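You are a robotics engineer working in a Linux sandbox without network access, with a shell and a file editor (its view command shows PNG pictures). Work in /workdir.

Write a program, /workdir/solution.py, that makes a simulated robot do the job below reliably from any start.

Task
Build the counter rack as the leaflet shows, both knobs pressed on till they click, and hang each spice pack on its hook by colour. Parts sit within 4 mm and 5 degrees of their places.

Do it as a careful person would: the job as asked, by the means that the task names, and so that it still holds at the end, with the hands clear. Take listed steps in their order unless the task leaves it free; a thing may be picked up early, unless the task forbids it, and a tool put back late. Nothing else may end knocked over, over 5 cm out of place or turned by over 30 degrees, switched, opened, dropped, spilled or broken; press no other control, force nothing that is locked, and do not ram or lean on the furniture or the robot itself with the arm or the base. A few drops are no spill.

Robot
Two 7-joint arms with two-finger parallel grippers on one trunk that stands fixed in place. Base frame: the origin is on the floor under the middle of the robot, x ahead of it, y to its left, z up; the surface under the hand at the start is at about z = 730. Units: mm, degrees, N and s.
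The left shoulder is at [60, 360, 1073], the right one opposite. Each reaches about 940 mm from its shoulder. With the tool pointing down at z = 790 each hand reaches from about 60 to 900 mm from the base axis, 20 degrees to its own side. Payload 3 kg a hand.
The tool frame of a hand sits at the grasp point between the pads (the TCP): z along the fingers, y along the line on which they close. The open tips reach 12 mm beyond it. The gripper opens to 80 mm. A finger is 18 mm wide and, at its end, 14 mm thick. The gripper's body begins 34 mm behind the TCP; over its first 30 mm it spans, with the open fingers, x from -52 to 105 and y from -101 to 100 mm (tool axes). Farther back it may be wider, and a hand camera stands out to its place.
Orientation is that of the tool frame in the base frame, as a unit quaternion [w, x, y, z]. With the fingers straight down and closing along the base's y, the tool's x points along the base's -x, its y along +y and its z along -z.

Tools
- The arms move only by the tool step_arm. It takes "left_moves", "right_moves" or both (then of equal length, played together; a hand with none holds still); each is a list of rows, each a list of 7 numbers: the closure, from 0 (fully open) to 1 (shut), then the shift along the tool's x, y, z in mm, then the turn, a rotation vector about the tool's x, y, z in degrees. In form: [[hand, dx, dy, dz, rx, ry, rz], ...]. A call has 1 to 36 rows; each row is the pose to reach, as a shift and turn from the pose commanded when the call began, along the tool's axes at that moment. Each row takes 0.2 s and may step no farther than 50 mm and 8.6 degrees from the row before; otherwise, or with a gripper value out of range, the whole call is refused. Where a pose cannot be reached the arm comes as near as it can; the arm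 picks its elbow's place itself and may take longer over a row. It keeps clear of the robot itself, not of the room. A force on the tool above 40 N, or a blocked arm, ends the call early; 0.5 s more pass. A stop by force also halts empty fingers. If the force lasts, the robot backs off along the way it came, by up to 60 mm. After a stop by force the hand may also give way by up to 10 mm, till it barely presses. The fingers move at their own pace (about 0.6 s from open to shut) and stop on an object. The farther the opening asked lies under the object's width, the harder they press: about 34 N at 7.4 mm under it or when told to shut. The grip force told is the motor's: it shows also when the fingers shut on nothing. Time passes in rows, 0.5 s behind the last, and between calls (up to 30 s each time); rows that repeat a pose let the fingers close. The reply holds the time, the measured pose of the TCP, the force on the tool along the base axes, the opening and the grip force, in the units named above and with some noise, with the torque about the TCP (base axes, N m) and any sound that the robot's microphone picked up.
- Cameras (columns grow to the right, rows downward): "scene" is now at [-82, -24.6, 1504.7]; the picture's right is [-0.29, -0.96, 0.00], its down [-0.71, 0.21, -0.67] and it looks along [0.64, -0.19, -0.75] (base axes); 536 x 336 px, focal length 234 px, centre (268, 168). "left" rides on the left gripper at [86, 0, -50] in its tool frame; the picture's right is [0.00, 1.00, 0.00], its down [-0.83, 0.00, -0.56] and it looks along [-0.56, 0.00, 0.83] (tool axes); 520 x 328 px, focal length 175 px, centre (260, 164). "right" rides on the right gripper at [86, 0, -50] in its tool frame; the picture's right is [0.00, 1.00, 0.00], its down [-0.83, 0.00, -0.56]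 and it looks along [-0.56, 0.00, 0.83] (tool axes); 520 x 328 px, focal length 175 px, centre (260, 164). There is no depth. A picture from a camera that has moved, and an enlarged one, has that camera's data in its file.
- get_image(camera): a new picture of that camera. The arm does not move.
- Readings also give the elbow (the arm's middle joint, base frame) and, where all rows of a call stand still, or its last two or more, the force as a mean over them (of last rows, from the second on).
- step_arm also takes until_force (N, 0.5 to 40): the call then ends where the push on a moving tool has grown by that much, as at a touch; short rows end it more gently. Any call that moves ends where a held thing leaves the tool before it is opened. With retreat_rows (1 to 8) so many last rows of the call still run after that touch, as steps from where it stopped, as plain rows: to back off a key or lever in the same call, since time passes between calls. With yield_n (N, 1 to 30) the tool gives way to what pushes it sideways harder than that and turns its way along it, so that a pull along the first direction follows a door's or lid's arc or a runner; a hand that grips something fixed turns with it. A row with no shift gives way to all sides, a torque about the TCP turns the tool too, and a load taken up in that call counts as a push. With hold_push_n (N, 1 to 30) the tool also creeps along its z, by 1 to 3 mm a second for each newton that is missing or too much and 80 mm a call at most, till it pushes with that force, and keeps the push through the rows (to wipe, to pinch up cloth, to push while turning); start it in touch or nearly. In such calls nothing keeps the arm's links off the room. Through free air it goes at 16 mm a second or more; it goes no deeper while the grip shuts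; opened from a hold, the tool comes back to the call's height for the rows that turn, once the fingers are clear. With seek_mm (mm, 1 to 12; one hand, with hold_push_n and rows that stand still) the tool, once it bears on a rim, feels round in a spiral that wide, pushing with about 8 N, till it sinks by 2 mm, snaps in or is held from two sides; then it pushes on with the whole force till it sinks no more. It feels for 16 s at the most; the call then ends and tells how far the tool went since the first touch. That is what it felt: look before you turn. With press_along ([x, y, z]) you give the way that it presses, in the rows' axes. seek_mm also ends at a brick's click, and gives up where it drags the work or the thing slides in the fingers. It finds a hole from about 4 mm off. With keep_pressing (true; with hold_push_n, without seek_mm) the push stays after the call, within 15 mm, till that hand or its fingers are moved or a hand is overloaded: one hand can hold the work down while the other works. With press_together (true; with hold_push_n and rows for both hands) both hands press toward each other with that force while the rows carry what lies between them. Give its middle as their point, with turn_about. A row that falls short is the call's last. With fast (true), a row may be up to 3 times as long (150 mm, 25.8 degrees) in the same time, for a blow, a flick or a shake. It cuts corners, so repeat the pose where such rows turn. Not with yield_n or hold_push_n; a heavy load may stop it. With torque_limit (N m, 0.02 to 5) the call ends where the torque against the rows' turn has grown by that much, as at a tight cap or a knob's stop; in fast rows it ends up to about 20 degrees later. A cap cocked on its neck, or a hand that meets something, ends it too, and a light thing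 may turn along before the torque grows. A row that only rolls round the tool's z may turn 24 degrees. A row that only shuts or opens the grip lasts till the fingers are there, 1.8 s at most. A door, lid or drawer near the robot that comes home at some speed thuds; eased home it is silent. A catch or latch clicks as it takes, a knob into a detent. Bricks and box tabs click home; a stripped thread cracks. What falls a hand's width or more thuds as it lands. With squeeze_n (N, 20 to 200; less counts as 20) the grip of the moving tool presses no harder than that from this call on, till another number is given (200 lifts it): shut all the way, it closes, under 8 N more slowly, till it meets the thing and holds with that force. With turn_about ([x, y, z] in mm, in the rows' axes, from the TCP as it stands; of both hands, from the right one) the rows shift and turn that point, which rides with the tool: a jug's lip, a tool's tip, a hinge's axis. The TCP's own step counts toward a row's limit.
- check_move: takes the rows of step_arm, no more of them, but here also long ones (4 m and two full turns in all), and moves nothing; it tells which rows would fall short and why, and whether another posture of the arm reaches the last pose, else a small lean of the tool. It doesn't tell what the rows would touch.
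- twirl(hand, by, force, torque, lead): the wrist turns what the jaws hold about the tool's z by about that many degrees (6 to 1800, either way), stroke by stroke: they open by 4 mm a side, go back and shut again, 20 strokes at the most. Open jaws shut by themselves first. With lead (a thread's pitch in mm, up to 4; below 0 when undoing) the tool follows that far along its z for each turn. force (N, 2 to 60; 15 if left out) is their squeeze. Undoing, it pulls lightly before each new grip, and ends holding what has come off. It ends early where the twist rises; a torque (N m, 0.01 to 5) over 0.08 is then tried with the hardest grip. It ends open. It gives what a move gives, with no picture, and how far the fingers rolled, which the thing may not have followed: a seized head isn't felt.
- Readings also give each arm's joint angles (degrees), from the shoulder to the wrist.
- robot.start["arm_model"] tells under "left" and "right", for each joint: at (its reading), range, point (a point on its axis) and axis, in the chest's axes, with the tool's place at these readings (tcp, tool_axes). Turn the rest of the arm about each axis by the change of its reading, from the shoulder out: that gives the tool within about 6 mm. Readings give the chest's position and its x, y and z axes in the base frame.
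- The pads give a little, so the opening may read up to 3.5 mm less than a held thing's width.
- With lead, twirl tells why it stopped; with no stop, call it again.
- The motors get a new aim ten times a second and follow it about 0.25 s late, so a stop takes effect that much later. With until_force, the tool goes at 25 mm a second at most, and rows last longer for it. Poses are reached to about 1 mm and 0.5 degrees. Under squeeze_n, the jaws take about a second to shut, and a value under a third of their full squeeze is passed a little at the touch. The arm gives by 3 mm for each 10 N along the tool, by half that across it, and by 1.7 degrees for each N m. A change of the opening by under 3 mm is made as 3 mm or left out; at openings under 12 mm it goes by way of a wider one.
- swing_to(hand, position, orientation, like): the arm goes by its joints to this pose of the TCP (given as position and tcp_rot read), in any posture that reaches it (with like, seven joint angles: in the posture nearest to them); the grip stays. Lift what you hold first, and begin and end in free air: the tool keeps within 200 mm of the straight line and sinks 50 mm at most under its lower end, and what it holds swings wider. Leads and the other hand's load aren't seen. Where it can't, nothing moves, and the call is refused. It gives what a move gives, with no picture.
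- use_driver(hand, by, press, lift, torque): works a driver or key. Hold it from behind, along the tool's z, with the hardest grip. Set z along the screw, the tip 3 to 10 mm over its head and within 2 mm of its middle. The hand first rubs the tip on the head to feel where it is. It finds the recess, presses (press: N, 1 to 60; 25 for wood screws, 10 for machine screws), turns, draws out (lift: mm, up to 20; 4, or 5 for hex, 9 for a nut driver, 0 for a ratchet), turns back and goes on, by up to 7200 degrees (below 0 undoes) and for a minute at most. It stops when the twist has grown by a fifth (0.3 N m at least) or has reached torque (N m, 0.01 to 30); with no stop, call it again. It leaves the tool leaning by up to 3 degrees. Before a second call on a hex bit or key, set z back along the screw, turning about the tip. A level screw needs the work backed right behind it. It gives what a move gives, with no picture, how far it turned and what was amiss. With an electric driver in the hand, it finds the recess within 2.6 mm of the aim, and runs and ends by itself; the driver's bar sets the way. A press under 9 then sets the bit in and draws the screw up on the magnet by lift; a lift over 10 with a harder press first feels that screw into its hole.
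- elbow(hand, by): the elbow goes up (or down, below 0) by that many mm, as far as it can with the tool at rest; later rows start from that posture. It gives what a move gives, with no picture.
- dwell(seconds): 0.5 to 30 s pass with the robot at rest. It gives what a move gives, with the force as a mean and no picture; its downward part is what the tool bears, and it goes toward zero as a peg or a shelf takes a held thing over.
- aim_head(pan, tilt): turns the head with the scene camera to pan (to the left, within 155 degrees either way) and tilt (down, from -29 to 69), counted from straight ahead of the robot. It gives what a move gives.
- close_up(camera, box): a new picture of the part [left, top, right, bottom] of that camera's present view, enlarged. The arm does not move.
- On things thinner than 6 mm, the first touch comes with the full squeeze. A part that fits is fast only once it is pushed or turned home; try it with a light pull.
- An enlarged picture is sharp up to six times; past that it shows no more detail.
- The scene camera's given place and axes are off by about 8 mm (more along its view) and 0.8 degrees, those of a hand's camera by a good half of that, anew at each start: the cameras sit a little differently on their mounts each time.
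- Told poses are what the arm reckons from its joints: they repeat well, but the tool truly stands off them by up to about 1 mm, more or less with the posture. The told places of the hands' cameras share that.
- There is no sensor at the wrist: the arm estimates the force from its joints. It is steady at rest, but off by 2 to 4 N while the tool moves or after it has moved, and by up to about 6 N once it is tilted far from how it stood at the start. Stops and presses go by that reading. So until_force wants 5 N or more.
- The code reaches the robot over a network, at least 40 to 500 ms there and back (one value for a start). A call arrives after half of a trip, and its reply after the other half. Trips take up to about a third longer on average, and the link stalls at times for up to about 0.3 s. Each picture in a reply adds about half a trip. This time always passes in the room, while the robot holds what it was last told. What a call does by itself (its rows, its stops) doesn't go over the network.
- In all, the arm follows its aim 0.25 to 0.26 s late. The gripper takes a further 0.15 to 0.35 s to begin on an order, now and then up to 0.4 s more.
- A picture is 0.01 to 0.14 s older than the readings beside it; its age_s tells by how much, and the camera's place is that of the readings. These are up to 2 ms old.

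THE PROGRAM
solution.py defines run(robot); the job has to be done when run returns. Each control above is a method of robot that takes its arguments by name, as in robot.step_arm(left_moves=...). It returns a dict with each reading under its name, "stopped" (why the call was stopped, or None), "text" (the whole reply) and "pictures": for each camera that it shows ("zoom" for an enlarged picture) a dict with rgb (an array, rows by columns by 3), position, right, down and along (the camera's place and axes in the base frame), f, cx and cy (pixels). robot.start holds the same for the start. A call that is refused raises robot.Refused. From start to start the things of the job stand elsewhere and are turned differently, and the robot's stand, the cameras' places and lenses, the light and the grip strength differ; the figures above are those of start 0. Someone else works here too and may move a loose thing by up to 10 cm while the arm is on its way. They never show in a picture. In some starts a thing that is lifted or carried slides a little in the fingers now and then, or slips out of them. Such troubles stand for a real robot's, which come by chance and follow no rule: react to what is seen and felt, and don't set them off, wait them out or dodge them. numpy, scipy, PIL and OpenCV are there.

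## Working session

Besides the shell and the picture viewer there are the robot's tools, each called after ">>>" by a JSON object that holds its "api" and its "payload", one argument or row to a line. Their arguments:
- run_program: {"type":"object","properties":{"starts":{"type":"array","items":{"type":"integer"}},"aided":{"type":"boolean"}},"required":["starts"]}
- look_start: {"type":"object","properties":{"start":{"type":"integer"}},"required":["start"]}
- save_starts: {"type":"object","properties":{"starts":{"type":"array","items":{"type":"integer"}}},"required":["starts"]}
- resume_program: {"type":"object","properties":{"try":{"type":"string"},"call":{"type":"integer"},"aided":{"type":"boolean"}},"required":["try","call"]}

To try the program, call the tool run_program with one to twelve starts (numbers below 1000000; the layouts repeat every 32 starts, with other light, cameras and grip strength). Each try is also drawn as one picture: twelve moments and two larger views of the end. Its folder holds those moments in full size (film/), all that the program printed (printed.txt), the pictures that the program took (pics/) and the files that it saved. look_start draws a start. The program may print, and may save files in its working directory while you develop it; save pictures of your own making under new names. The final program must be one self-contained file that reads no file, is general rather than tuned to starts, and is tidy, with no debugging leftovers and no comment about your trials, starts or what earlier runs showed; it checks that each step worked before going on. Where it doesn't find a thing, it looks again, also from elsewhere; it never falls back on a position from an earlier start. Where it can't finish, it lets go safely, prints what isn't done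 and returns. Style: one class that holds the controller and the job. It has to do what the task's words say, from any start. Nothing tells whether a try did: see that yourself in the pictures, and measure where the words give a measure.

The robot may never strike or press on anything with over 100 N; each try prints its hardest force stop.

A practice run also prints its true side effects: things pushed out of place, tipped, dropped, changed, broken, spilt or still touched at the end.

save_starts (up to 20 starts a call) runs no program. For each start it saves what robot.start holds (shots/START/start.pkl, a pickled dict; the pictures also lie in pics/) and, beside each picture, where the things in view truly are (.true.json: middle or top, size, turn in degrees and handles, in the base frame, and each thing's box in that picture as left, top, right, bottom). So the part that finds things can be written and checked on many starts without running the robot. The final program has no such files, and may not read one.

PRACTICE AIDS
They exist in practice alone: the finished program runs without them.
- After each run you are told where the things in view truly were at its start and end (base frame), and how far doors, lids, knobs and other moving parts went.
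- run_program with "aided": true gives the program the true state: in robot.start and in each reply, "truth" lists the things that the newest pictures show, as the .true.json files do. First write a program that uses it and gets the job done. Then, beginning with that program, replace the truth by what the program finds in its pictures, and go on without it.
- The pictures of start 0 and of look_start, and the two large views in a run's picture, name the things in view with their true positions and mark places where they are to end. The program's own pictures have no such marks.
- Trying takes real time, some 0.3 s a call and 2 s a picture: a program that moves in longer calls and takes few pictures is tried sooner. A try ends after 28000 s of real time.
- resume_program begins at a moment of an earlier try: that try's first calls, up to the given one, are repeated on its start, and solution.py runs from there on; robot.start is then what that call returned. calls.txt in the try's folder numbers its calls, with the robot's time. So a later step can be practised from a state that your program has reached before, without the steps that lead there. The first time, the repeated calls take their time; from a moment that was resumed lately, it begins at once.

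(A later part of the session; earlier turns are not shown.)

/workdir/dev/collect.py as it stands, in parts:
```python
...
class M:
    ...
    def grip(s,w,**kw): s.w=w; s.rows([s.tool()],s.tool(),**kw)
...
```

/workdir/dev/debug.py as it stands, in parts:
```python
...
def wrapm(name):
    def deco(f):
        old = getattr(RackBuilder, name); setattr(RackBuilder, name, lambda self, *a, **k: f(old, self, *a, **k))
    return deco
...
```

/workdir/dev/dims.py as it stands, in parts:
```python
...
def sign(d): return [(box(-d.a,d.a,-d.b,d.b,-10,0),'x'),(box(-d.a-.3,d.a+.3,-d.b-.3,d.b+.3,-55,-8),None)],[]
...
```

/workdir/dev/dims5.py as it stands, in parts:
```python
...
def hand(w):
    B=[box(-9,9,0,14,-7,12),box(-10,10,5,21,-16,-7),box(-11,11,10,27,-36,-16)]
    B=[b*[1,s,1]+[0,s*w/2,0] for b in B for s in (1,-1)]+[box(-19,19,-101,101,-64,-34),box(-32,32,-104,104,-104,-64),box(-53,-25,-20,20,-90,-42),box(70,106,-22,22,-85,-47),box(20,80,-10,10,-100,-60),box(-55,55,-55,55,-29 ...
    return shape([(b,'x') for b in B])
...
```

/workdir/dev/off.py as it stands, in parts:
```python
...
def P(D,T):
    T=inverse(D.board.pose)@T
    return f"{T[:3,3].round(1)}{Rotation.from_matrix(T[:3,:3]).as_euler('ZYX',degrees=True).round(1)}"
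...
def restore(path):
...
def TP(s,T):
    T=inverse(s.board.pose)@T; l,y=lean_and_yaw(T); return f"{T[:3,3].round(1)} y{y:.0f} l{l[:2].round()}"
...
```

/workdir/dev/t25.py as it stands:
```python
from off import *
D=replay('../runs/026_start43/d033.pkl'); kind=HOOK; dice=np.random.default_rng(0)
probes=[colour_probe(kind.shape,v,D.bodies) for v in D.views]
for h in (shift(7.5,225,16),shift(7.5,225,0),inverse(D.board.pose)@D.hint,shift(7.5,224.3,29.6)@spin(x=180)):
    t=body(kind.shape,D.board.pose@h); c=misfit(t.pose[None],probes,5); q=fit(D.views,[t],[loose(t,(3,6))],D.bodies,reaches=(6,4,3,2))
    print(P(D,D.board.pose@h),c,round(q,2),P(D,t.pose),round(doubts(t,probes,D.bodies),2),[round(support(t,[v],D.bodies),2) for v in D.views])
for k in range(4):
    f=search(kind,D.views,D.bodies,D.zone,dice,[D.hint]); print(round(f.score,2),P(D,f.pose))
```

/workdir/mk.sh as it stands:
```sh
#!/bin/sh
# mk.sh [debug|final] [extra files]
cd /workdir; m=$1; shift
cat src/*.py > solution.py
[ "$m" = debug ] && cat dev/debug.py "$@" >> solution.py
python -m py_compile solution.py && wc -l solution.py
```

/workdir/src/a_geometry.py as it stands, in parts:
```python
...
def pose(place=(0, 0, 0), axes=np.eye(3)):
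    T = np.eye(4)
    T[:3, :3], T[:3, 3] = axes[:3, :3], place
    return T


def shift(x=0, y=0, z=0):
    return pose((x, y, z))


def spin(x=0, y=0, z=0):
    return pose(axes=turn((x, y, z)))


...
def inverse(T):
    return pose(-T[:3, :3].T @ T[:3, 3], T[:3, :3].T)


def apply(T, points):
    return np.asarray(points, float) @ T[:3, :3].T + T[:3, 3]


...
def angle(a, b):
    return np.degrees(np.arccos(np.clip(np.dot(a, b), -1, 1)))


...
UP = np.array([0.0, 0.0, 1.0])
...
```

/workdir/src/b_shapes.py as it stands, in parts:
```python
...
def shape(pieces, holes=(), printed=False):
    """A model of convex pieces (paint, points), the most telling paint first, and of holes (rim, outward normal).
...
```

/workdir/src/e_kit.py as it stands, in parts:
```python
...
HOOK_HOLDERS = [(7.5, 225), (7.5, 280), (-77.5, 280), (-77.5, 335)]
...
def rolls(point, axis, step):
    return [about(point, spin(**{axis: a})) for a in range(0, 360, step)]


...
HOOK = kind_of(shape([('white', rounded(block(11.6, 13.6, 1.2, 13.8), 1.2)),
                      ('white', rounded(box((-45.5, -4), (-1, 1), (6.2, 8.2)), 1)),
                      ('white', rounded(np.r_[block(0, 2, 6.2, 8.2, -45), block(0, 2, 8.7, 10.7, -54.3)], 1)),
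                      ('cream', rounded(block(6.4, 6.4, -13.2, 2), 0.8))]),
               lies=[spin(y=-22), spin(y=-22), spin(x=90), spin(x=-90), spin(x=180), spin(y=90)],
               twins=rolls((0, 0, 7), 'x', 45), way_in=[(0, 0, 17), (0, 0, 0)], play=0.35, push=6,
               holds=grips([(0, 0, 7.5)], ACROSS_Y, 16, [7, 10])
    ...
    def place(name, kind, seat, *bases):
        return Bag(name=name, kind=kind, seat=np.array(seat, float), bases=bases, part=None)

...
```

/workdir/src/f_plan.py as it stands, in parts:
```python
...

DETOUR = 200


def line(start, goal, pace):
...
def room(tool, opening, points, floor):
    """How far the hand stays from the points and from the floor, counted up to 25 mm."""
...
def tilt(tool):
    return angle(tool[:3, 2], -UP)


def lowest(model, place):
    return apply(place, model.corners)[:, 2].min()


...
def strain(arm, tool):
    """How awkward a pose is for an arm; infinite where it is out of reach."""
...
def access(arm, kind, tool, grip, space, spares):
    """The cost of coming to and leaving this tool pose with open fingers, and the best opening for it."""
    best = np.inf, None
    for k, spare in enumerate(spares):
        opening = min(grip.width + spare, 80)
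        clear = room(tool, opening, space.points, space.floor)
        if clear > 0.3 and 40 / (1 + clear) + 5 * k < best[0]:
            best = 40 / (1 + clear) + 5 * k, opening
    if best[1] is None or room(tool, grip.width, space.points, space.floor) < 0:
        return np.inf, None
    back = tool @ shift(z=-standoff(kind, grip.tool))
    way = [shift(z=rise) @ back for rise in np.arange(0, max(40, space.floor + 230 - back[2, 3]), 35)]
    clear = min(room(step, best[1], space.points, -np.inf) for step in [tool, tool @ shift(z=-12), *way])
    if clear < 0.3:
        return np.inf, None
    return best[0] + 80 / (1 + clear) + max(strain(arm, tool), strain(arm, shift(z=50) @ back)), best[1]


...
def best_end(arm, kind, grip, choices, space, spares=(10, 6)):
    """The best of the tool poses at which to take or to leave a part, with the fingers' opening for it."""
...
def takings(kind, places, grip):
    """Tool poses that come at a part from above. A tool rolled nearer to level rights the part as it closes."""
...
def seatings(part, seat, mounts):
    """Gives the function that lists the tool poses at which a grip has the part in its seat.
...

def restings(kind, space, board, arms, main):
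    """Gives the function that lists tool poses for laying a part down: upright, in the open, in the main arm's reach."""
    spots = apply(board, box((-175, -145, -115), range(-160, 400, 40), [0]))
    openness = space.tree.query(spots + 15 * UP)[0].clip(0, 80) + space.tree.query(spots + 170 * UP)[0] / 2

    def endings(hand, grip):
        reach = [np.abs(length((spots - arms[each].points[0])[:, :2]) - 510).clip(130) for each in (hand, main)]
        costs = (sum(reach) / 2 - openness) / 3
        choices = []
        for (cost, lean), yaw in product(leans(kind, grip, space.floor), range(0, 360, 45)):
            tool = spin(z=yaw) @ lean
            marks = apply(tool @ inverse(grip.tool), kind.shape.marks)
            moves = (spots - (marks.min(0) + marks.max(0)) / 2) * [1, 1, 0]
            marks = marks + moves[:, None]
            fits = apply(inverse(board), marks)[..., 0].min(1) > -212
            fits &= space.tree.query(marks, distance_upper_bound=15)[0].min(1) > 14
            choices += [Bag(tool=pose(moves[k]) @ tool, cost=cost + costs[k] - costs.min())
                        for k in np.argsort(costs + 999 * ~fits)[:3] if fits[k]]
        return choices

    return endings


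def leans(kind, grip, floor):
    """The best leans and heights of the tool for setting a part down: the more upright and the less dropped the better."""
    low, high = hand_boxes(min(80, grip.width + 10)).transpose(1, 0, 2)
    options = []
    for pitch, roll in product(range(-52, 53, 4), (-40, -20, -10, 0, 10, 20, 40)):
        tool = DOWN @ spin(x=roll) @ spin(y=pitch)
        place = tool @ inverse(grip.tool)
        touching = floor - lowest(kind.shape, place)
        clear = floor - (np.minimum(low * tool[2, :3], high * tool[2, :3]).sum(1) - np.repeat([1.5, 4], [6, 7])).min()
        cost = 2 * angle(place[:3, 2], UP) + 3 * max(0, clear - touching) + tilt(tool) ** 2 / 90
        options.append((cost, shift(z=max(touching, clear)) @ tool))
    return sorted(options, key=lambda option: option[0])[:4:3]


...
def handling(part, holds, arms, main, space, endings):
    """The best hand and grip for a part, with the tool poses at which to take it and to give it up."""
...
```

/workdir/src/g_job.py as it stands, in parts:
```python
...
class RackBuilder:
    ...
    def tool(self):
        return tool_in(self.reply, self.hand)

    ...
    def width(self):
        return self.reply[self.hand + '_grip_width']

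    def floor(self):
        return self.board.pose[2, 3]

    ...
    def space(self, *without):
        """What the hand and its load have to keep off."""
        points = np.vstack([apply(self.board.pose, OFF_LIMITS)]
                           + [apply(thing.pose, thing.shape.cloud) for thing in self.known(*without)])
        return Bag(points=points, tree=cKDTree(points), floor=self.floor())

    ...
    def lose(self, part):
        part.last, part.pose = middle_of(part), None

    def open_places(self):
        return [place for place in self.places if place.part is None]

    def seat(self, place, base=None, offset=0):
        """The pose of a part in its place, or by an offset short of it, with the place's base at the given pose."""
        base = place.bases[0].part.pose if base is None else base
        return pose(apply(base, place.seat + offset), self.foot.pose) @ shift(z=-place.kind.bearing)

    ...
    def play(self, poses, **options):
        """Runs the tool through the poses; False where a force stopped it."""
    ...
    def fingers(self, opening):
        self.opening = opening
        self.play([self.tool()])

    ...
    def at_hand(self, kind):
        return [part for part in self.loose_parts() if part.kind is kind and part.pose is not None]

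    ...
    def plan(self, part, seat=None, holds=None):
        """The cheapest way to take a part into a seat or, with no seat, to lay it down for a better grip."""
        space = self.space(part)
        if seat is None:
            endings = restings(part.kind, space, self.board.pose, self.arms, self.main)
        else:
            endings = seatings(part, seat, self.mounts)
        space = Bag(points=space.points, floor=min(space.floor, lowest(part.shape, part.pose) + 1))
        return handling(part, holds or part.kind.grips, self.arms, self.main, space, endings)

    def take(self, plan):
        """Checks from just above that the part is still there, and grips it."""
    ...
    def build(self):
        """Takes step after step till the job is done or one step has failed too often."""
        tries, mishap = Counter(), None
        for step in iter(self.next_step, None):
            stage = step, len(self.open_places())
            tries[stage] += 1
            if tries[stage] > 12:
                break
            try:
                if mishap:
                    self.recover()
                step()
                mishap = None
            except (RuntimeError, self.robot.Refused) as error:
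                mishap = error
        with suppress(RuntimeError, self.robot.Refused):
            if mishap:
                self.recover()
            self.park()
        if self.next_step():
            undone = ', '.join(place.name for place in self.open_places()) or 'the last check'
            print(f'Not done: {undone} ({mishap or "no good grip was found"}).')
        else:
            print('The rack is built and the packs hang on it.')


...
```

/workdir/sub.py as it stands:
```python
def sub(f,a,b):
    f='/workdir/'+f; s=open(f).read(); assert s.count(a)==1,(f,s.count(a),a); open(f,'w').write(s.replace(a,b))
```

```bash
cd /workdir && python - <<'E'
from sub import sub
sub('src/e_kit.py', "twins=rolls((0, 0, 7), 'x', 45), way_in=", "twins=rolls((0, 0, 7), 'x', 18), holders=[(x, y, 15.5) for x, y in HOOK_HOLDERS],\n               way_in=")
E
cd dev; python t25.py | tail -4; ls ../runs/026_start10/state_*| tr '\n' ' '; cat > t26.py <<'E'
from off import *
s=restore('../runs/026_start10/'+sys.argv[1]+'.pkl'); p=s.at_hand(HOOK)[0]
p.pose=s.board.pose@shift(-150.6,343.6,7.9)@spin(z=-8.8)@spin(x=90)
sp=s.space(p); arm=s.arms['right']; seat=s.seat(s.open_places()[0])
R=restings(HOOK,sp,s.board.pose,s.arms,'right'); S=seatings(p,seat,s.mounts)
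for g in HOOK.grips:
    T=takings(HOOK,p.pose[None],g)
    if T and g.firm:
        t=best_end(arm,HOOK,g,T,sp,(18,10,6)); print(g.width,TP(s,T[0].tool),'take %.0f'%t.cost,'room %.1f'%room(T[0].tool,20,sp.points,sp.floor),'strain %.0f'%strain(arm,T[0].tool),end=' | ')
        r=best_end(arm,HOOK,g,R('right',g),sp); q=best_end(arm,HOOK,g,S('right',g),sp)
        print('lay %.0f'%r.cost, P(s,r.tool@inverse(g.tool)) if r.cost<np.inf else '', 'seat %.0f'%q.cost, round(tilt(seat@g.tool)))
E
python t26.py state_298 2>&1 | grep -v -i "warn\|gimbal\|return f"
```

```text
0.79 [  9.1 225.   15.7][-0.1 -0.9  4.3]
0.79 [  7.5 225.   15.2][-0.3 -0.2  3.9]
0.79 [  7.5 225.   15.2][-0.3 -0.2  3.9]
0.79 [  7.5 225.   15.2][-0.3 -0.2  3.9]
../runs/026_start10/state_117.pkl ../runs/026_start10/state_141.pkl ../runs/026_start10/state_168.pkl ../runs/026_start10/state_194.pkl ../runs/026_start10/state_222.pkl ../runs/026_start10/state_253.pkl ../runs/026_start10/state_283.pkl ../runs/026_start10/state_298.pkl ../runs/026_start10/state_315.pkl ../runs/026_start10/state_32.pkl ../runs/026_start10/state_330.pkl ../runs/026_start10/state_349.pkl ../runs/026_start10/state_363.pkl ../runs/026_start10/state_379.pkl ../runs/026_start10/state_394.pkl ../runs/026_start10/state_410.pkl ../runs/026_start10/state_425.pkl ../runs/026_start10/state_437.pkl ../runs/026_start10/state_457.pkl ../runs/026_start10/state_63.pkl ../runs/026_start10/state_89.pkl 14 [-153.4  325.6   18.9] y81 l[44. -7.] take inf room -14.2 strain 37 | lay 34 [-151.   240.2   13.9][ 0.1 -0.   1. ] seat inf 45
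14 [-153.4  325.6   18.9] y-99 l[44. -7.] take 85 room 4.3 strain 36 | lay 50 [-159.1  347.5   14.1][-44.9  -0.    9. ] seat inf 45
14 [-152.9  328.8   21.4] y81 l[30. -5.] take 51 room 5.0 strain 24 | lay 57 [-151.   201.3   14.2][ 0.1 -0.   8. ] seat inf 60
14 [-152.9  328.8   21.4] y-99 l[30. -5.] take 50 room 6.7 strain 25 | lay 80 [-157.9  349.2   13.9][-44.9  -0.   24. ] seat inf 60
14 [-152.3  332.5   23. ] y81 l[15. -2.] take 13 room 9.2 strain 1 | lay 85 [-151.   361.8   13.9][ 0.1 -0.  23. ] seat inf 75
14 [-152.3  332.5   23. ] y-99 l[15. -2.] take 46 room 9.2 strain 13 | lay 113 [-157.9  350.7   12.9][-44.9  -0.   39. ] seat inf 75
14 [-151.7  336.5   23.5] y81 l[0. 0.] take 7 room 11.7 strain 0 | lay 115 [-151.   361.6   13. ][ 0.1 -0.  38. ] seat inf 90
14 [-151.7  336.5   23.5] y-99 l[0. 0.] take inf room 11.7 strain inf | lay 150 [-158.   351.7   11.2][-44.9  -0.   54. ] seat inf 90
14 [-151.1  340.5   23. ] y81 l[-15.   2.] take 12 room 9.2 strain 1 | lay 147 [-151.   361.5   11.1][ 0.1 -0.  53. ] seat inf 105
14 [-151.1  340.5   23. ] y-99 l[-15.   2.] take inf room 9.2 strain inf | lay 179 [-157.9  352.2    7.5][-44.9  -0.   73. ] seat inf 105
14 [-150.5  344.2   21.4] y81 l[-30.   5.] take 23 room 6.7 strain 1 | lay 182 [-151.   361.2    8.5][ 0.1 -0.  68. ] seat inf 120
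14 [-150.5  344.2   21.4] y-99 l[-30.   5.] take 89 room 5.0 strain 54 | lay 210 [-157.8  351.7    8.3][-44.9  -0.   92. ] seat inf 120
14 [-150.   347.4   18.9] y81 l[-44.   7.] take 42 room 4.3 strain 1 | lay 212 [-151.   360.6    7.7][ 0.1 -0.  87. ] seat inf 135
14 [-150.   347.4   18.9] y-99 l[-44.   7.] take inf room -14.1 strain 45 | lay 240 [-158.2  351.6   10.7][-44.9  -0.  103. ] seat inf 135
```

```bash
cd /workdir && python - <<'E'
from sub import sub
sub('src/f_plan.py', "product(range(-52, 53, 4),", "product(range(-60, 61, 4),")
sub('src/f_plan.py', """        cost = 2 * angle(place[:3, 2], UP) + 3 * max""", """        askew = angle(place[:3, 2], UP)
        cost = 2 * askew + 50 * (askew > 6) + 3 * max""")
sub('src/f_plan.py', "max(strain(arm, tool), strain(arm, shift(z=50) @ back)), best[1]", "max(strain(arm, step) for step in (tool, back, shift(z=50) @ back)), best[1]")
sub('src/g_job.py', """        return handling(part, holds or part.kind.grips, self.arms""", """        holds = holds or [grip for grip in part.kind.grips if part.tries < 4 or self.dice.random() < 0.6]
        return handling(part, holds, self.arms""")
sub('src/g_job.py', '''to lay it down for a better grip."""
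        space = self.space(part)''', '''to lay it down for a better grip.

        After several tries some grips are left out at random, so that a plan that fails isn't repeated.
        """
        space = self.space(part)''')
E
cd dev; python t26.py state_298 2>&1 | grep -v -i "warn\|gimbal\|return f" | head -6
cat > t27.py <<'E'
from off import *
# righting of hooks that lie on their side or back in the open
s=restore(f'../runs/{sys.argv[1]}.pkl'); kind=HOOK; p=s.at_hand(kind)[0]; place=[q for q in s.open_places() if q.kind is kind][0]; rng=np.random.default_rng(5)
for n in range(int(sys.argv[2])):
    roll=rng.choice([90,-90,180]); T=s.board.pose@shift(rng.uniform(-180,-120),rng.uniform(200,400))@spin(z=rng.uniform(0,360))@spin(x=roll); out=[]
    for step in range(5):
        T=shift(z=s.floor()-lowest(kind.shape,T))@T; p.pose=T; a=s.plan(p,s.seat(place))
        if a.cost>DETOUR:
            b=s.plan(p)
            if b.cost+DETOUR/2<a.cost:
                T=b.give.tool@inverse(b.grip.tool); y,pi,r=Rotation.from_matrix(T[:3,:3]).as_euler('ZYX',degrees=True); out.append(f'lay{b.cost:.0f}{b.hand[0]} w{b.grip.width} t{tilt(b.take.tool):.0f}/{tilt(b.give.tool):.0f} ({y:.0f},{pi:.0f},{r:.0f})')
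                T=pose(T[:3,3])@spin(z=y)@(spin(y=-22) if abs(r)<7 else spin(x=90*np.sign(r)) if abs(r)<135 else spin(x=180)); continue
        out.append(f'seat{a.cost:.0f}'+(f' t{tilt(a.take.tool):.0f}/{tilt(a.give.tool):.0f}' if a.cost<np.inf else '')); break
    print(roll,' > '.join(out),flush=True)
E
grep "===== hook" ../runs/024_start12/log.txt ../runs/026_start16/log.txt | tail -8
```

```text
14 [-153.4  325.6   18.9] y81 l[44. -7.] take inf room -14.2 strain 37 | lay 34 [-151.   240.2   13.9][ 0.1 -0.   1. ] seat inf 45
14 [-153.4  325.6   18.9] y-99 l[44. -7.] take 85 room 4.3 strain 36 | lay 62 [-159.3  346.9   16.8][-44.9  -0.    5. ] seat inf 45
14 [-152.9  328.8   21.4] y81 l[30. -5.] take 51 room 5.0 strain 24 | lay 64 [-151.   360.    13.8][ 0.1 -0.  -0. ] seat inf 60
14 [-152.9  328.8   21.4] y-99 l[30. -5.] take 50 room 6.7 strain 25 | lay 130 [-157.9  349.2   13.9][-44.9  -0.   24. ] seat inf 60
14 [-152.3  332.5   23. ] y81 l[15. -2.] take 13 room 9.2 strain 1 | lay 144 [-151.   361.9   14.2][ 0.1 -0.  15. ] seat inf 75
14 [-152.3  332.5   23. ] y-99 l[15. -2.] take 46 room 9.2 strain 13 | lay 163 [-157.9  350.7   12.9][-44.9  -0.   39. ] seat inf 75
../runs/024_start12/log.txt: 750 c202 ===== hook 1
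../runs/024_start12/log.txt: 808 c230 ===== hook 2
../runs/024_start12/log.txt: 936 c304 ===== hook 3
../runs/024_start12/log.txt: 994 c331 ===== hook 4
../runs/026_start16/log.txt: 862 c214 ===== hook 1
../runs/026_start16/log.txt: 933 c240 ===== hook 2
../runs/026_start16/log.txt:1011 c269 ===== hook 3
../runs/026_start16/log.txt:1099 c296 ===== hook 4
```

```bash
cd /workdir/dev && export PYTHONWARNINGS=ignore; (timeout 500 python t27.py 024_start12/state_331 14 > /tmp/o1 2>&1 & timeout 500 python t27.py 026_start16/state_296 14 > /tmp/o2 2>&1; wait; cat /tmp/o1; echo; cat /tmp/o2)
```

```text
180 lay344r w16 t30/48 (-135,-78,-180) > lay333r w16 t15/60 (-135,-75,-180) > lay332r w16 t15/60 (-135,-75,-180) > lay332r w16 t15/60 (-135,-75,-180) > lay332r w16 t15/60 (-135,-75,-180)
180 lay339r w16 t15/60 (-135,-75,-180) > lay332r w16 t15/60 (-135,-75,-180) > lay332r w16 t15/60 (-135,-75,-180) > lay332r w16 t15/60 (-135,-75,-180) > lay332r w16 t15/60 (-135,-75,-180)
90 lay152r w14 t45/40 (-45,0,5) > seat68 t22/0
90 lay143r w14 t30/60 (0,0,-0) > seat70 t22/0
90 lay152r w14 t45/40 (-45,0,5) > seat68 t22/0

180 lay340r w16 t30/48 (-135,-78,-180) > lay336r w16 t15/60 (-135,-75,-180) > lay345r w16 t15/60 (-135,-75,-180) > lay345r w16 t15/60 (-135,-75,-180) > lay345r w16 t15/60 (-135,-75,-180)
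180 lay341r w16 t30/48 (-135,-78,-180) > lay336r w16 t15/60 (-135,-75,-180) > lay345r w16 t15/60 (-135,-75,-180) > lay345r w16 t15/60 (-135,-75,-180) > lay345r w16 t15/60 (-135,-75,-180)
90 lay222r w14 t0/56 (0,0,34) > lay188r w14 t45/40 (-45,0,5) > seat76 t10/0
90 lay191r w14 t45/40 (-45,0,5) > seat76 t10/0
90 lay152r w14 t45/40 (-45,0,5) > seat76 t10/0
```

```bash
cd /workdir && python - <<'E'
from sub import sub
sub('src/f_plan.py', """        askew = angle(place[:3, 2], UP)
        cost = 2 * askew + 50 * (askew > 6) + 3 * max""", """        askew, toppling = angle(place[:3, 2], UP), 20 + 2 * (touching + apply(place, centre)[2] - floor)
        cost = 2 * askew + toppling * (askew > 6) + 3 * max""")
sub('src/f_plan.py', """    options = []
    for pitch, roll""", """    centre, options = kind.shape.cloud.mean(0), []
    for pitch, roll""")
E
cd dev; export PYTHONWARNINGS=ignore; (timeout 400 python t27.py 024_start12/state_331 6 > /tmp/o1 2>&1 & timeout 400 python t27.py 026_start16/state_296 6 > /tmp/o2 2>&1; wait; cat /tmp/o1; echo; cat /tmp/o2)
```

```text
180 lay356r w14 t30/44 (0,0,106) > lay137r w14 t30/60 (0,0,-0) > seat70 t22/0
180 lay356r w16 t30/48 (90,78,180) > lay358r w16 t15/48 (90,63,180) > lay358r w16 t15/48 (90,63,180) > lay358r w16 t15/48 (90,63,180) > lay358r w16 t15/48 (90,63,180)
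90 lay152r w14 t45/40 (-45,0,5) > seat68 t22/0
90 lay143r w14 t30/60 (0,0,-0) > seat70 t22/0
90 lay152r w14 t45/40 (-45,0,5) > seat68 t22/0

180 lay360r w14 t30/44 (0,0,106) > lay189r w14 t45/40 (-45,0,5) > seat76 t10/0
180 lay362r w14 t30/44 (0,0,106) > lay189r w14 t45/40 (-45,0,5) > seat76 t10/0
90 lay224r w14 t0/52 (0,0,38) > lay188r w14 t45/40 (-45,0,5) > seat76 t10/0
90 lay191r w14 t45/40 (-45,0,5) > seat76 t10/0
90 lay152r w14 t45/40 (-45,0,5) > seat76 t10/0
180 lay368r w16 t30/48 (45,78,180) > lay368r w14 t45/32 (90,0,-103) > lay207r w14 t15/57 (-135,-10,-19) > lay214r w14 t15/57 (-135,-10,-19) > lay214r w14 t15/57 (-135,-10,-19)
```

```bash
cd /workdir && python - <<'E'
from sub import sub
sub('src/f_plan.py', "def restings(kind, space, board, arms, main):", "def restings(kind, space, board, arms, main, yaws=YAWS):")
sub('src/f_plan.py', "space.floor), range(0, 360, 45)):", "space.floor), yaws):")
sub('src/f_plan.py', "DETOUR = 200\n", "DETOUR = 200\nYAWS = range(0, 360, 45)\n")
sub('src/g_job.py', """some grips are left out at random, so that a plan that fails isn't repeated.
        \"\"\"
""", """some choices are left out at random, so that a plan that fails isn't repeated.
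        \"\"\"
        def some(choices):
            return [choice for choice in choices if part.tries < 4 or self.dice.random() < 0.6]

""")
sub('src/g_job.py', "endings = restings(part.kind, space, self.board.pose, self.arms, self.main)", "endings = restings(part.kind, space, self.board.pose, self.arms, self.main, some(YAWS))")
sub('src/g_job.py', """        holds = holds or [grip for grip in part.kind.grips if part.tries < 4 or self.dice.random() < 0.6]
        return handling(part, holds, self.arms""", """        return handling(part, holds or some(part.kind.grips), self.arms""")
sub('src/g_job.py', "if tries[stage] > 12:", "if tries[stage] > 16:")
E
cat > dev/x_drop.py <<'E'
# practice only: lets chosen parts go in mid-carry, to exercise the recovery
MAXEV = 24
_S.drops = None
@wrapm('travel')
def _(old, s, goal):
    if _S.drops is None:
        _S.rng = np.random.default_rng(int(abs(s.arms['left'].tool[:3, 3]).sum() * 10))
        _S.drops = {_S.rng.choice(g) for g in DROPS}
    name = s.open_places()[0].name if s.open_places() else ''
    if s.held is not None and s.in_doubt and name in _S.drops:
        _S.drops.remove(name); play = s.play
        def cut(poses, **k):
            del s.play; play(poses[:_S.rng.integers(4, 14)]); part, s.held = s.held, None; s.fingers(min(80, s.width() + 12)); s.lose(part)
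            raise RuntimeError('FORCED drop')
        s.play = cut
    old(s, goal)
DROPS = [('left post', 'right post'), ('hook 1', 'hook 2', 'hook 3'), ('green pack', 'yellow pack'), ('red pack', 'blue pack')]
E
./mk.sh debug dev/x_drop.py
```

```text
1971 solution.py
```

>>> {"api": "run_program", "payload": {
  "starts": [42,7,9,14,17,47]
}}

```text
start 42: the program ran to its end; ended at 1156 s after 683 calls; force stops 0; side effects: none; picture: runs/027_start42/film.png
truly, at the start (base frame, mm): rack post middle [720.0, -115.0, 833.0], turned -90.0 degrees; rack post middle [720.0, -545.0, 833.0], turned -90.0 degrees; hook rail middle [539.0, -348.0, 757.0], turned 80.0 degrees; display hook middle [675.0, -101.0, 748.0], turned 87.0 degrees; pepper pack middle [560.0, -570.0, 802.0], turned -90.0 degrees; display hook middle [528.0, -60.0, 745.0], turned 29.0 degrees; turmeric pack middle [650.0, -570.0, 802.0], turned -90.0 degrees; display hook middle [666.0, -28.0, 745.0], turned -79.0 degrees; chilli pack middle [560.0, -658.0, 802.0], turned -90.0 degrees; display hook middle [605.0, 60.0, 745.0], turned -146.0 degrees; cinnamon pack middle [650.0, -658.0, 802.0], turned -90.0 degrees; card sign middle [755.0, -330.0, 767.0], turned -90.0 degrees; post knob middle [457.0, -95.0, 750.0], turned 41.0 degrees; post knob middle [477.0, -605.0, 750.0], turned -2.0 degrees; counter rack work board middle [605.0, -330.0, 753.0], turned -90.0 degrees; rack foot middle [648.0, -330.0, 763.0], turned -90.0 degrees
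truly, at the end (base frame, mm): rack post middle [675.0, -190.0, 837.0], turned 4.0 degrees; rack post middle [675.0, -470.0, 837.0], turned -15.0 degrees; hook rail middle [675.0, -330.0, 921.0], turned -90.0 degrees; display hook middle [645.0, -427.0, 918.0], turned -90.0 degrees; pepper pack middle [642.0, -234.0, 871.0], turned -90.0 degrees; display hook middle [645.0, -362.0, 918.0], turned -90.0 degrees; turmeric pack middle [642.0, -298.0, 871.0], turned -90.0 degrees; display hook middle [645.0, -234.0, 918.0], turned -90.0 degrees; chilli pack middle [643.0, -362.0, 871.0], turned -90.0 degrees; display hook middle [645.0, -298.0, 918.0], turned -90.0 degrees; cinnamon pack middle [643.0, -427.0, 871.0], turned -89.0 degrees; card sign middle [682.0, -330.0, 948.0], turned -90.0 degrees; post knob middle [675.0, -190.0, 930.0], turned 77.0 degrees; post knob middle [675.0, -470.0, 930.0], turned 76.0 degrees
truly, parts that move: kitchen scale tare button slides from 0 (shut) to 2 (open) mm: -0 at the start, -0 to -0 on the way, -0 at the end
The rack is built and the packs hang on it.
2317s cpu 143 draw_out_sign: sign caught on something; right post: FORCED drop; hook 2: FORCED drop; miss hook; miss hook; miss hook; laid hook r; laid hook r; green pack: FORCED drop; red pack: FORCED drop

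start 7: the program ran to its end; ended at 1078 s after 657 calls; force stops 0; side effects: none; picture: runs/027_start7/film.png
truly, at the start (base frame, mm): rack post middle [570.0, -65.0, 833.0], turned -90.0 degrees; rack post middle [570.0, -495.0, 833.0], turned -90.0 degrees; hook rail middle [376.0, -287.0, 761.0], turned 85.0 degrees; display hook middle [481.0, -55.0, 756.0], turned -90.0 degrees; pepper pack middle [410.0, -520.0, 802.0], turned -90.0 degrees; display hook middle [396.0, 0.0, 756.0], turned -90.0 degrees; turmeric pack middle [500.0, -520.0, 802.0], turned -90.0 degrees; display hook middle [507.0, 31.0, 745.0], turned 111.0 degrees; chilli pack middle [410.0, -608.0, 802.0], turned -90.0 degrees; display hook middle [432.0, 74.0, 745.0], turned -88.0 degrees; cinnamon pack middle [500.0, -608.0, 802.0], turned -90.0 degrees; card sign middle [605.0, -280.0, 767.0], turned -90.0 degrees; rack foot middle [498.0, -280.0, 763.0], turned -90.0 degrees; counter rack work board middle [455.0, -280.0, 753.0], turned -90.0 degrees; counter rack leaflet middle [784.0, -285.0, 863.0], turned -85.0 degrees; kitchen scale tare button middle [614.0, 345.0, 779.0], slid to -0.0 (shut 0.0, open 2.0)
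truly, at the end (base frame, mm): rack post middle [525.0, -140.0, 837.0], turned 99.0 degrees; rack post middle [525.0, -420.0, 837.0], turned 154.0 degrees; hook rail middle [524.0, -281.0, 921.0], turned -90.0 degrees; display hook middle [494.0, -248.0, 918.0], turned -90.0 degrees; pepper pack middle [491.0, -185.0, 871.0], turned 90.0 degrees; display hook middle [494.0, -184.0, 918.0], turned -90.0 degrees; turmeric pack middle [491.0, -248.0, 871.0], turned -90.0 degrees; display hook middle [494.0, -313.0, 918.0], turned -90.0 degrees; chilli pack middle [491.0, -313.0, 871.0], turned -91.0 degrees; display hook middle [494.0, -376.0, 918.0], turned -90.0 degrees; cinnamon pack middle [491.0, -377.0, 871.0], turned -90.0 degrees; card sign middle [531.0, -279.0, 948.0], turned -90.0 degrees; post knob middle [524.0, -140.0, 930.0], turned 41.0 degrees; post knob middle [524.0, -420.0, 930.0], turned -132.0 degrees; counter rack leaflet middle [784.0, -285.0, 863.0], turned -85.0 degrees; label card middle [600.0, 705.0, 761.0], its own corners [[565.0, 736.0, 760.0], [584.0, 661.0, 760.0], [635.0, 673.0, 760.0], [616.0, 749.0, 760.0]], 100% lying open
truly, parts that move: kitchen scale tare button slides from 0 (shut) to 2 (open) mm: -0 at the start, -0 to -0 on the way, -0 at the end
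The rack is built and the packs hang on it.
2353s cpu 164 laid knob r; right post: FORCED drop; hook 1: FORCED drop; green pack: FORCED drop; laid pepper r; short; green pack: part is no longer where it was seen; laid pepper r; blue pack: FORCED drop

start 9: the program ran to its end; ended at 1368 s after 714 calls; force stops 0; side effects: none; picture: runs/027_start9/film.png
truly, at the start (base frame, mm): rack post middle [620.0, -65.0, 833.0], turned -90.0 degrees; rack post middle [620.0, -495.0, 833.0], turned -90.0 degrees; hook rail middle [396.0, -280.0, 765.0], turned -90.0 degrees; display hook middle [502.0, -79.0, 745.0], turned -61.0 degrees; pepper pack middle [460.0, -520.0, 802.0], turned -90.0 degrees; display hook middle [368.0, 73.0, 745.0], turned -70.0 degrees; turmeric pack middle [550.0, -520.0, 802.0], turned -90.0 degrees; display hook middle [603.0, 110.0, 745.0], turned 155.0 degrees; chilli pack middle [460.0, -608.0, 802.0], turned -90.0 degrees; display hook middle [476.0, 105.0, 745.0], turned -38.0 degrees; cinnamon pack middle [550.0, -608.0, 802.0], turned -90.0 degrees; card sign middle [655.0, -280.0, 767.0], turned -90.0 degrees; post knob middle [343.0, -36.0, 750.0], turned 140.0 degrees; post knob middle [377.0, -463.0, 750.0], turned -78.0 degrees; rack foot middle [548.0, -280.0, 763.0], turned -90.0 degrees; counter rack work board middle [505.0, -280.0, 753.0], turned -90.0 degrees
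truly, at the end (base frame, mm): rack post middle [575.0, -140.0, 837.0], turned -118.0 degrees; rack post middle [575.0, -420.0, 837.0], turned 42.0 degrees; hook rail middle [575.0, -280.0, 921.0], turned -90.0 degrees; display hook middle [544.0, -184.0, 918.0], turned -90.0 degrees; pepper pack middle [540.0, -183.0, 871.0], turned -90.0 degrees; display hook middle [544.0, -247.0, 918.0], turned -90.0 degrees; turmeric pack middle [541.0, -247.0, 871.0], turned -91.0 degrees; display hook middle [545.0, -311.0, 918.0], turned -90.0 degrees; chilli pack middle [541.0, -311.0, 871.0], turned -90.0 degrees; display hook middle [545.0, -375.0, 918.0], turned -90.0 degrees; cinnamon pack middle [543.0, -376.0, 871.0], turned 90.0 degrees; card sign middle [582.0, -279.0, 948.0], turned -90.0 degrees; post knob middle [574.0, -140.0, 930.0], turned 170.0 degrees; post knob middle [575.0, -420.0, 930.0], turned 12.0 degrees
truly, parts that move: kitchen scale tare button slides from 0 (shut) to 2 (open) mm: -0 at the start, -0 to -0 on the way, -0 at the end
The rack is built and the packs hang on it.
2838s cpu 212 left post: FORCED drop; laid hook r; laid hook r; hook 3: FORCED drop; laid hook r; laid hook r; laid hook r; laid hook r; yellow pack: FORCED drop; blue pack: FORCED drop; laid cinnamon r; sign: there is no free way for hand

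start 14: the program ran to its end; ended at 448 s after 232 calls; force stops 0; side effects: none; picture: runs/027_start14/film.png
truly, at the start (base frame, mm): rack post middle [620.0, -65.0, 833.0], turned -90.0 degrees; rack post middle [620.0, -495.0, 833.0], turned -90.0 degrees; hook rail middle [448.0, -292.0, 757.0], turned 93.0 degrees; display hook middle [528.0, -67.0, 753.0], turned 122.0 degrees; pepper pack middle [460.0, -520.0, 802.0], turned -90.0 degrees; display hook middle [392.0, 49.0, 745.0], turned -53.0 degrees; turmeric pack middle [550.0, -520.0, 802.0], turned -90.0 degrees; display hook middle [506.0, 7.0, 745.0], turned -19.0 degrees; chilli pack middle [460.0, -608.0, 802.0], turned -90.0 degrees; display hook middle [452.0, 114.0, 745.0], turned -86.0 degrees; cinnamon pack middle [550.0, -608.0, 802.0], turned -90.0 degrees; card sign middle [655.0, -280.0, 767.0], turned -90.0 degrees; post knob middle [362.0, -94.0, 750.0], turned 65.0 degrees; post knob middle [366.0, -536.0, 750.0], turned -80.0 degrees; counter rack work board middle [505.0, -280.0, 753.0], turned -90.0 degrees; rack foot middle [548.0, -280.0, 763.0], turned -90.0 degrees
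truly, at the end (base frame, mm): rack post middle [575.0, -140.0, 837.0], turned -42.0 degrees; rack post middle [601.0, -456.0, 750.0], turned -22.0 degrees; hook rail middle [448.0, -292.0, 757.0], turned 93.0 degrees; display hook middle [528.0, -67.0, 753.0], turned 122.0 degrees; pepper pack middle [460.0, -520.0, 802.0], turned -90.0 degrees; display hook middle [392.0, 49.0, 745.0], turned -53.0 degrees; turmeric pack middle [550.0, -520.0, 802.0], turned -90.0 degrees; display hook middle [506.0, 7.0, 745.0], turned -19.0 degrees; chilli pack middle [460.0, -608.0, 802.0], turned -90.0 degrees; display hook middle [452.0, 114.0, 745.0], turned -86.0 degrees; cinnamon pack middle [550.0, -608.0, 802.0], turned -90.0 degrees; card sign middle [655.0, -439.0, 767.0], turned -90.0 degrees; post knob middle [366.0, -536.0, 750.0], turned -80.0 degrees
truly, parts that move: kitchen scale tare button slides from 0 (shut) to 2 (open) mm: -0 at the start, -0 to -0 on the way, -0 at the end
Not done: right post, rail, left knob, right knob, hook 1, hook 2, hook 3, hook 4, green pack, yellow pack, red pack, blue pack, sign (the hand cannot get at the part).
907s cpu 111 right post: FORCED drop; right post: hand cannot get at part; right post: hand cannot get at part; right post: hand cannot get at part; right post: hand cannot get at part; right post: hand cannot get at part; right post: hand cannot get at part; right post: hand cannot get at part; right post: hand cannot get at part; right post: hand cannot get at part; right post: hand cannot get at part; right post: hand cannot get at part; right post: hand cannot get at part; right post: hand cannot get at part; right post: hand cannot get at part; right post: hand cannot get at part

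start 17: the program ran to its end; ended at 460 s after 316 calls; force stops 0; side effects: none; picture: runs/027_start17/film.png
truly, at the start (base frame, mm): rack post middle [670.0, -115.0, 833.0], turned -90.0 degrees; rack post middle [670.0, -545.0, 833.0], turned -90.0 degrees; hook rail middle [431.0, -307.0, 764.0], turned 75.0 degrees; display hook middle [581.0, -105.0, 756.0], turned -90.0 degrees; pepper pack middle [510.0, -570.0, 802.0], turned -90.0 degrees; display hook middle [578.0, 67.0, 745.0], turned 137.0 degrees; turmeric pack middle [600.0, -570.0, 802.0], turned -90.0 degrees; display hook middle [601.0, -80.0, 748.0], turned 48.0 degrees; chilli pack middle [510.0, -658.0, 802.0], turned -90.0 degrees; display hook middle [483.0, 72.0, 745.0], turned -62.0 degrees; cinnamon pack middle [600.0, -658.0, 802.0], turned -90.0 degrees; card sign middle [705.0, -330.0, 767.0], turned -90.0 degrees; post knob middle [425.0, -115.0, 750.0], turned -40.0 degrees; post knob middle [384.0, -509.0, 750.0], turned -149.0 degrees; counter rack work board middle [555.0, -330.0, 753.0], turned -90.0 degrees; rack foot middle [598.0, -330.0, 763.0], turned -90.0 degrees
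truly, at the end (base frame, mm): rack post middle [625.0, -190.0, 837.0], turned 83.0 degrees; rack post middle [625.0, -470.0, 837.0], turned 125.0 degrees; hook rail middle [626.0, -330.0, 921.0], turned -90.0 degrees; display hook middle [596.0, -234.0, 920.0], turned -90.0 degrees; display hook middle [584.0, 75.0, 745.0], turned 138.0 degrees; display hook middle [601.0, -80.0, 748.0], turned 46.0 degrees; display hook middle [483.0, 72.0, 745.0], turned -62.0 degrees; card sign middle [705.0, -487.0, 767.0], turned -90.0 degrees; post knob middle [625.0, -470.0, 930.0], turned -17.0 degrees; post knob middle [625.0, -190.0, 930.0], turned -53.0 degrees; kitchen scale tare button middle [714.0, 295.0, 779.0], slid to -0.0 (shut 0.0, open 2.0)
truly, parts that move: kitchen scale tare button slides from 0 (shut) to 2 (open) mm: -0 at the start, -0 to -0 on the way, -0 at the end
Not done: hook 2, hook 3, hook 4, green pack, yellow pack, red pack, blue pack, sign (there is no free way for the hand).
1084s cpu 86 right post: FORCED drop; hook 2: FORCED drop; review: there is no free way for hand; review: there is no free way for hand; review: there is no free way for hand; review: there is no free way for hand; review: there is no free way for hand; review: there is no free way for hand; review: there is no free way for hand; review: there is no free way for hand; review: there is no free way for hand; review: there is no free way for hand; review: there is no free way for hand; review: there is no free way for hand; review: there is no free way for hand; review: there is no free way for hand; review: there is no free way for hand; review: there is no free way for hand

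start 47: the program ran to its end; ended at 994 s after 600 calls; force stops 0; side effects: none; picture: runs/027_start47/film.png
truly, at the start (base frame, mm): rack post middle [520.0, -15.0, 833.0], turned -90.0 degrees; rack post middle [520.0, -445.0, 833.0], turned -90.0 degrees; hook rail middle [329.0, -171.0, 757.0], turned -87.0 degrees; display hook middle [431.0, -5.0, 756.0], turned -90.0 degrees; pepper pack middle [360.0, -470.0, 802.0], turned -90.0 degrees; display hook middle [346.0, 50.0, 756.0], turned -90.0 degrees; turmeric pack middle [450.0, -470.0, 802.0], turned -90.0 degrees; display hook middle [467.0, 71.0, 745.0], turned -75.0 degrees; chilli pack middle [360.0, -558.0, 802.0], turned -90.0 degrees; display hook middle [366.0, 177.0, 745.0], turned 173.0 degrees; cinnamon pack middle [450.0, -558.0, 802.0], turned -90.0 degrees; card sign middle [555.0, -230.0, 767.0], turned -90.0 degrees; post knob middle [313.0, 13.0, 750.0], turned 42.0 degrees; post knob middle [274.0, -371.0, 750.0], turned -96.0 degrees; counter rack leaflet middle [711.0, -257.0, 863.0], turned -89.0 degrees; rack foot middle [448.0, -230.0, 763.0], turned -90.0 degrees
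truly, at the end (base frame, mm): rack post middle [474.0, -90.0, 837.0], turned 171.0 degrees; rack post middle [475.0, -370.0, 837.0], turned 92.0 degrees; hook rail middle [475.0, -230.0, 921.0], turned -90.0 degrees; display hook middle [444.0, -199.0, 918.0], turned -90.0 degrees; pepper pack middle [441.0, -134.0, 871.0], turned -89.0 degrees; display hook middle [444.0, -134.0, 918.0], turned -90.0 degrees; turmeric pack middle [440.0, -199.0, 871.0], turned -90.0 degrees; display hook middle [445.0, -326.0, 918.0], turned -90.0 degrees; chilli pack middle [442.0, -262.0, 871.0], turned -90.0 degrees; display hook middle [444.0, -262.0, 918.0], turned -90.0 degrees; cinnamon pack middle [442.0, -327.0, 871.0], turned -91.0 degrees; card sign middle [482.0, -230.0, 948.0], turned -90.0 degrees; post knob middle [474.0, -90.0, 930.0], turned 89.0 degrees; post knob middle [475.0, -370.0, 930.0], turned -88.0 degrees; label card middle [550.0, 755.0, 761.0], its own corners [[515.0, 786.0, 760.0], [534.0, 711.0, 760.0], [585.0, 723.0, 760.0], [566.0, 799.0, 760.0]], 100% lying open; marker pen middle [560.0, 580.0, 769.0], turned -172.0 degrees
truly, parts that move: kitchen scale tare button slides from 0 (shut) to 2 (open) mm: -0 at the start, -0 to -0 on the way, -0 at the end
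The rack is built and the packs hang on it.
2024s cpu 154 laid knob r; left post: FORCED drop; hook 1: FORCED drop; green pack: FORCED drop; blue pack: FORCED drop
```

```bash
cd /workdir && grep -A9 "FORCED" runs/027_start17/log.txt | tail -10 | cut -c1-250; grep "travel failed" runs/027_start9/log.txt runs/026_start15/log.txt | cut -c1-250; echo; grep -B6 "sign caught" runs/027_start42/log.txt | cut -c1-220; echo; grep -B4 -A1 "press False" runs/027_start42/log.txt | cut -c1-200; echo;  sed -n '/FORCED/,$p' runs/027_start14/log.txt | grep "search\|plan\|locate" | head -12 | cut -c1-200
```

```text
1038 c281 TROUBLE RuntimeError('FORCED drop')
1043 c284     swing [ 59.  44. -31.  62.  15. 100. -16.] -> [41. 40. -0. 61. -2. 99. -6.]
1043 c284 ===== review
1043 c284     travel failed [-21.8 394.6 300.5] y47 l[-15.  14.] [41. 40. -0. 61. -2. 99. -6.] -> [-303.8 -365.4  330. ] y-55 l[-0. -0.] at [-21.8 394.6 300.5] y47 l[-15.  14.] [41. 40. -0. 61. -2. 99. -6.]
1043 c284 TROUBLE RuntimeError('there is no free way for the hand')
1045 c286     swing [41. 40. -0. 61. -2. 99. -6.] -> [41. 40. -0. 61. -2. 99. -6.]
1045 c286 ===== review
1045 c286     travel failed [-21.8 394.8 300.1] y47 l[-15.  14.] [41. 40. -0. 61. -2. 99. -6.] -> [-303.8 -365.4  330. ] y-55 l[-0. -0.] at [-21.8 394.8 300.1] y47 l[-15.  14.] [41. 40. -0. 61. -2. 99. -6.]
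1045 c286 TROUBLE RuntimeError('there is no free way for the hand')
1048 c288     swing [41. 40. -0. 61. -2. 99. -6.] -> [41. 40. -0. 61. -2. 99. -6.]
runs/027_start9/log.txt: 376 c74     travel failed [ 72.7 213.8 157.2] y37 l[ 0. -0.] [ 32.  27.  -4. 109.   3.  45. -12.] -> [ 27.5 140.  228. ] y164 l[0. 0.] at [ 49.  171.9 224.8] y108 l[ 0. -0.] [ 21.  15.   5. 116.  -1.  50. -82.]
runs/027_start9/log.txt:1367 c326     travel failed [-62.7 396.4  34.5] y142 l[ 17. -15.] [ 45.  40.   2. 119. -15.  -1. -82.] -> [ 22.8 -32.  240.2] y90 l[ 0. -0.] at [-62.2 396.1 109.5] y142 l[ 17. -15.] [ 40.  29.   6. 122. -14.   6. -82.]
runs/027_start9/log.txt:2092 c518     travel failed [   1.4 -257.8  125.4] y90 l[-0. -0.] [ -24.   15.    4.  134.   -2.   31. -109.] -> [-59.   13.6 205.3] y90 l[ 0. -0.] at [   1.6 -258.2  266.9] y90 l[-0. -0.] [ -24.   -0.    4.  129.   -0.   51. 
runs/027_start9/log.txt:2397 c605     travel failed [   1.9 -348.7  124.2] y91 l[1. 1.] [ -29.   20.    1.  125.   -0.   36. -120.] -> [ -59.2 -115.3  205.9] y90 l[ 0. -0.] at [   1.5 -348.1  216.5] y91 l[1. 1.] [ -29.   10.    1.  123.    0.   48. -
runs/027_start9/log.txt:2675 c673     travel failed [ 233.9 -210.6  293.3] y157 l[-3. -7.] [  -7.   31.   -3.   82.    0.   59. -167.] -> [-349.4 -346.9  334.3] y22 l[  7. -19.] at [ 233.9 -210.6  293.3] y157 l[-3. -7.] [  -7.   31.   -3.   82.    0.
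runs/026_start15/log.txt: 634 c148     travel failed [-118.9   31.7   15.2] y93 l[-15.  -1.] [  6.  18.  20. 158. -61.  23.  -7.] -> [ 27.5 -27.9 232.7] y90 l[-15.   0.] at [-43.1  10.9 208.1] y92 l[-15.  -1.] [  6. -17.  21. 155. -10.  47. -58.]
runs/026_start15/log.txt: 981 c247     travel failed [-175.   358.7   15.7] y91 l[20.  1.] [ 51.  36.  22. 130.  65.  -4. -90.] -> [  26.4 -141.3  232.6] y72 l[14. -5.] at [-72.1 267.  240.9] y87 l[18. -2.] [ 62.  -5. -11. 144.  21.  27. -54.]
runs/026_start15/log.txt:1723 c513     travel failed [-51.6 -10.8 292.2] y-51 l[6. 5.] [ 10. -30.   6. 154.  12.  60.  60.] -> [ -15.9 -672.6  334.9] y83 l[20. -3.] at [-51.6 -10.8 292.2] y-51 l[6. 5.] [ 10. -30.   6. 154.  12.  60.  60.]

 238 c52   search sign 0.76 [114.  -1.2 -0.9][-0. -8.3 0.1]
 238 c52 locate d004 sign
 240 c52 plan seat 118 2.0s right w 2 [107.   83.8  47.7] y90 l[ 0. -8.] 20 18 -> [107.  -73.   47.7] y90 l[ 0. -8.] 12 75
 252 c55   measure d005 0.79 [] 2 free [ 2.  -0.3  0.   0.1 -1.   0.1] base 
 262 c59   grip 3.2 [-9.1, -0.3, 1.4] [ 10.  46.  -1.  96.  -1.  29. -80.]
 273 c60     step_arm  stopped in row 11 (right hand): the force on the tool changed by as mu  [-4.6, -0.5, -0.3] [105.9  44.2  49.1] y89 l[ 0. -8.]
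 281 c62 TROUBLE RuntimeError('the sign caught on something')

1273 c353   grip 13.4 [1.0, 1.5, -0.1] [ 32.  32.  -1. 123.  27.  28. -24.]
1293 c357   measure d055 0.60 [55, 51, 51] 2 hand [ 1.2  0.8 -0.7 -3.4  0.2  2.4] base [-0.8  0.5 -0.4  0.   0.  -0.1]
1306 c363   measure d056 0.65 [65, 59, 65] 2 hand [-0.4 -0.9 -0.  -0.4  0.9  0. ] base [-0.9  0.1 -0.4 -0.1 -0.  -0.2]
1316 c366     step_arm  stopped in row 7 (right hand): the force on the tool changed by as muc  [0.0, 0.8, 1.5] [ 23.1 -32.9 216. ] y-88 l[-1.  3.]
1316 c366   press False 6.0 from [-0.3 -0.1 16.8] to [ 0.8 -0.  14.2] [0.0, 0.8, 1.5]
1323 c369   measure d057 0.81 [64, 69, 81] 2 hand [-1.1 -1.2  1.2 -3.4  0.5  0.7] base [-0.5  0.5 -0.6 -0.   0.  -0.1]
1337 c375   measure d058 0.90 [90, 74, 76] 2 hand [ 0.2 -0.3 -0.1 -1.2 -0.1 -1.2] base [-0.9  0.3 -0.7 -0.   0.  -0.1]
1350 c380     step_arm  stopped in row 6 (right hand): the force on the tool changed by as muc  [0.4, -0.3, 1.0] [ 24.  -32.1 217.8] y-88 l[-2.  9.]
1350 c380   press False 6.6000000000000005 from [-0.3 -0.8 17. ] to [ 0.1 -0.6 15.5] [0.4, -0.3, 1.0]
1356 c383   measure d059 0.90 [46, 50, 35] 2 hand [ 1.   1.4  1.6  9.6 -0.9 -2.2] base [-0.5  0.4 -0.6 -0.   0.  -0.1]
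1366 c388   measure d060 0.91 [91, 91, 78] 2 hand [-0.5  0.1  0.3  0.1  0.2  0.2] base [-0.3  0.2 -0.6  0.   0.  -0.1]
1378 c393     step_arm  stopped in row 7 (right hand): the force on the tool changed by as muc  [0.3, 1.3, 1.1] [ 23.2 -33.9 218. ] y-90 l[-1. -2.]
1378 c393   press False 7.199999999999999 from [ 0.1 -0.6 16.7] to [ 0.2 -0.6 13.7] [0.3, 1.3, 1.1]
1384 c396   measure d061 0.91 [90, 91, 90] 2 hand [ 0.3 -0.  -0.1  0.  -0.4 -0. ] base [-1.2  0.3 -0.5 -0.   0.  -0.1]

 511 c113   search post 0.60 [ 86.3 -98.  8.2][-11.5 85.1 101. ]
 530 c119   search post 0.82 [ 18.9 -263.1  6.3][-19.5 40.8 -86.7]
 530 c119 locate d015 post
 532 c119 plan seat inf 2.0s
 534 c119 plan lay inf 2.0s
 534 c119 plan makeshift inf 0.2s
 564 c127   search post 0.68 [ 18.8 -262.3  8. ][-20.2 42.5 -87.6]
 564 c127 locate d016 post
 566 c127 plan seat inf 1.9s
 568 c127 plan lay inf 2.0s
 568 c127 plan makeshift inf 0.1s
 594 c135   search post 0.79 [ 18.6 -262.5  7.2][-20.5 35.8 -87.8]
```

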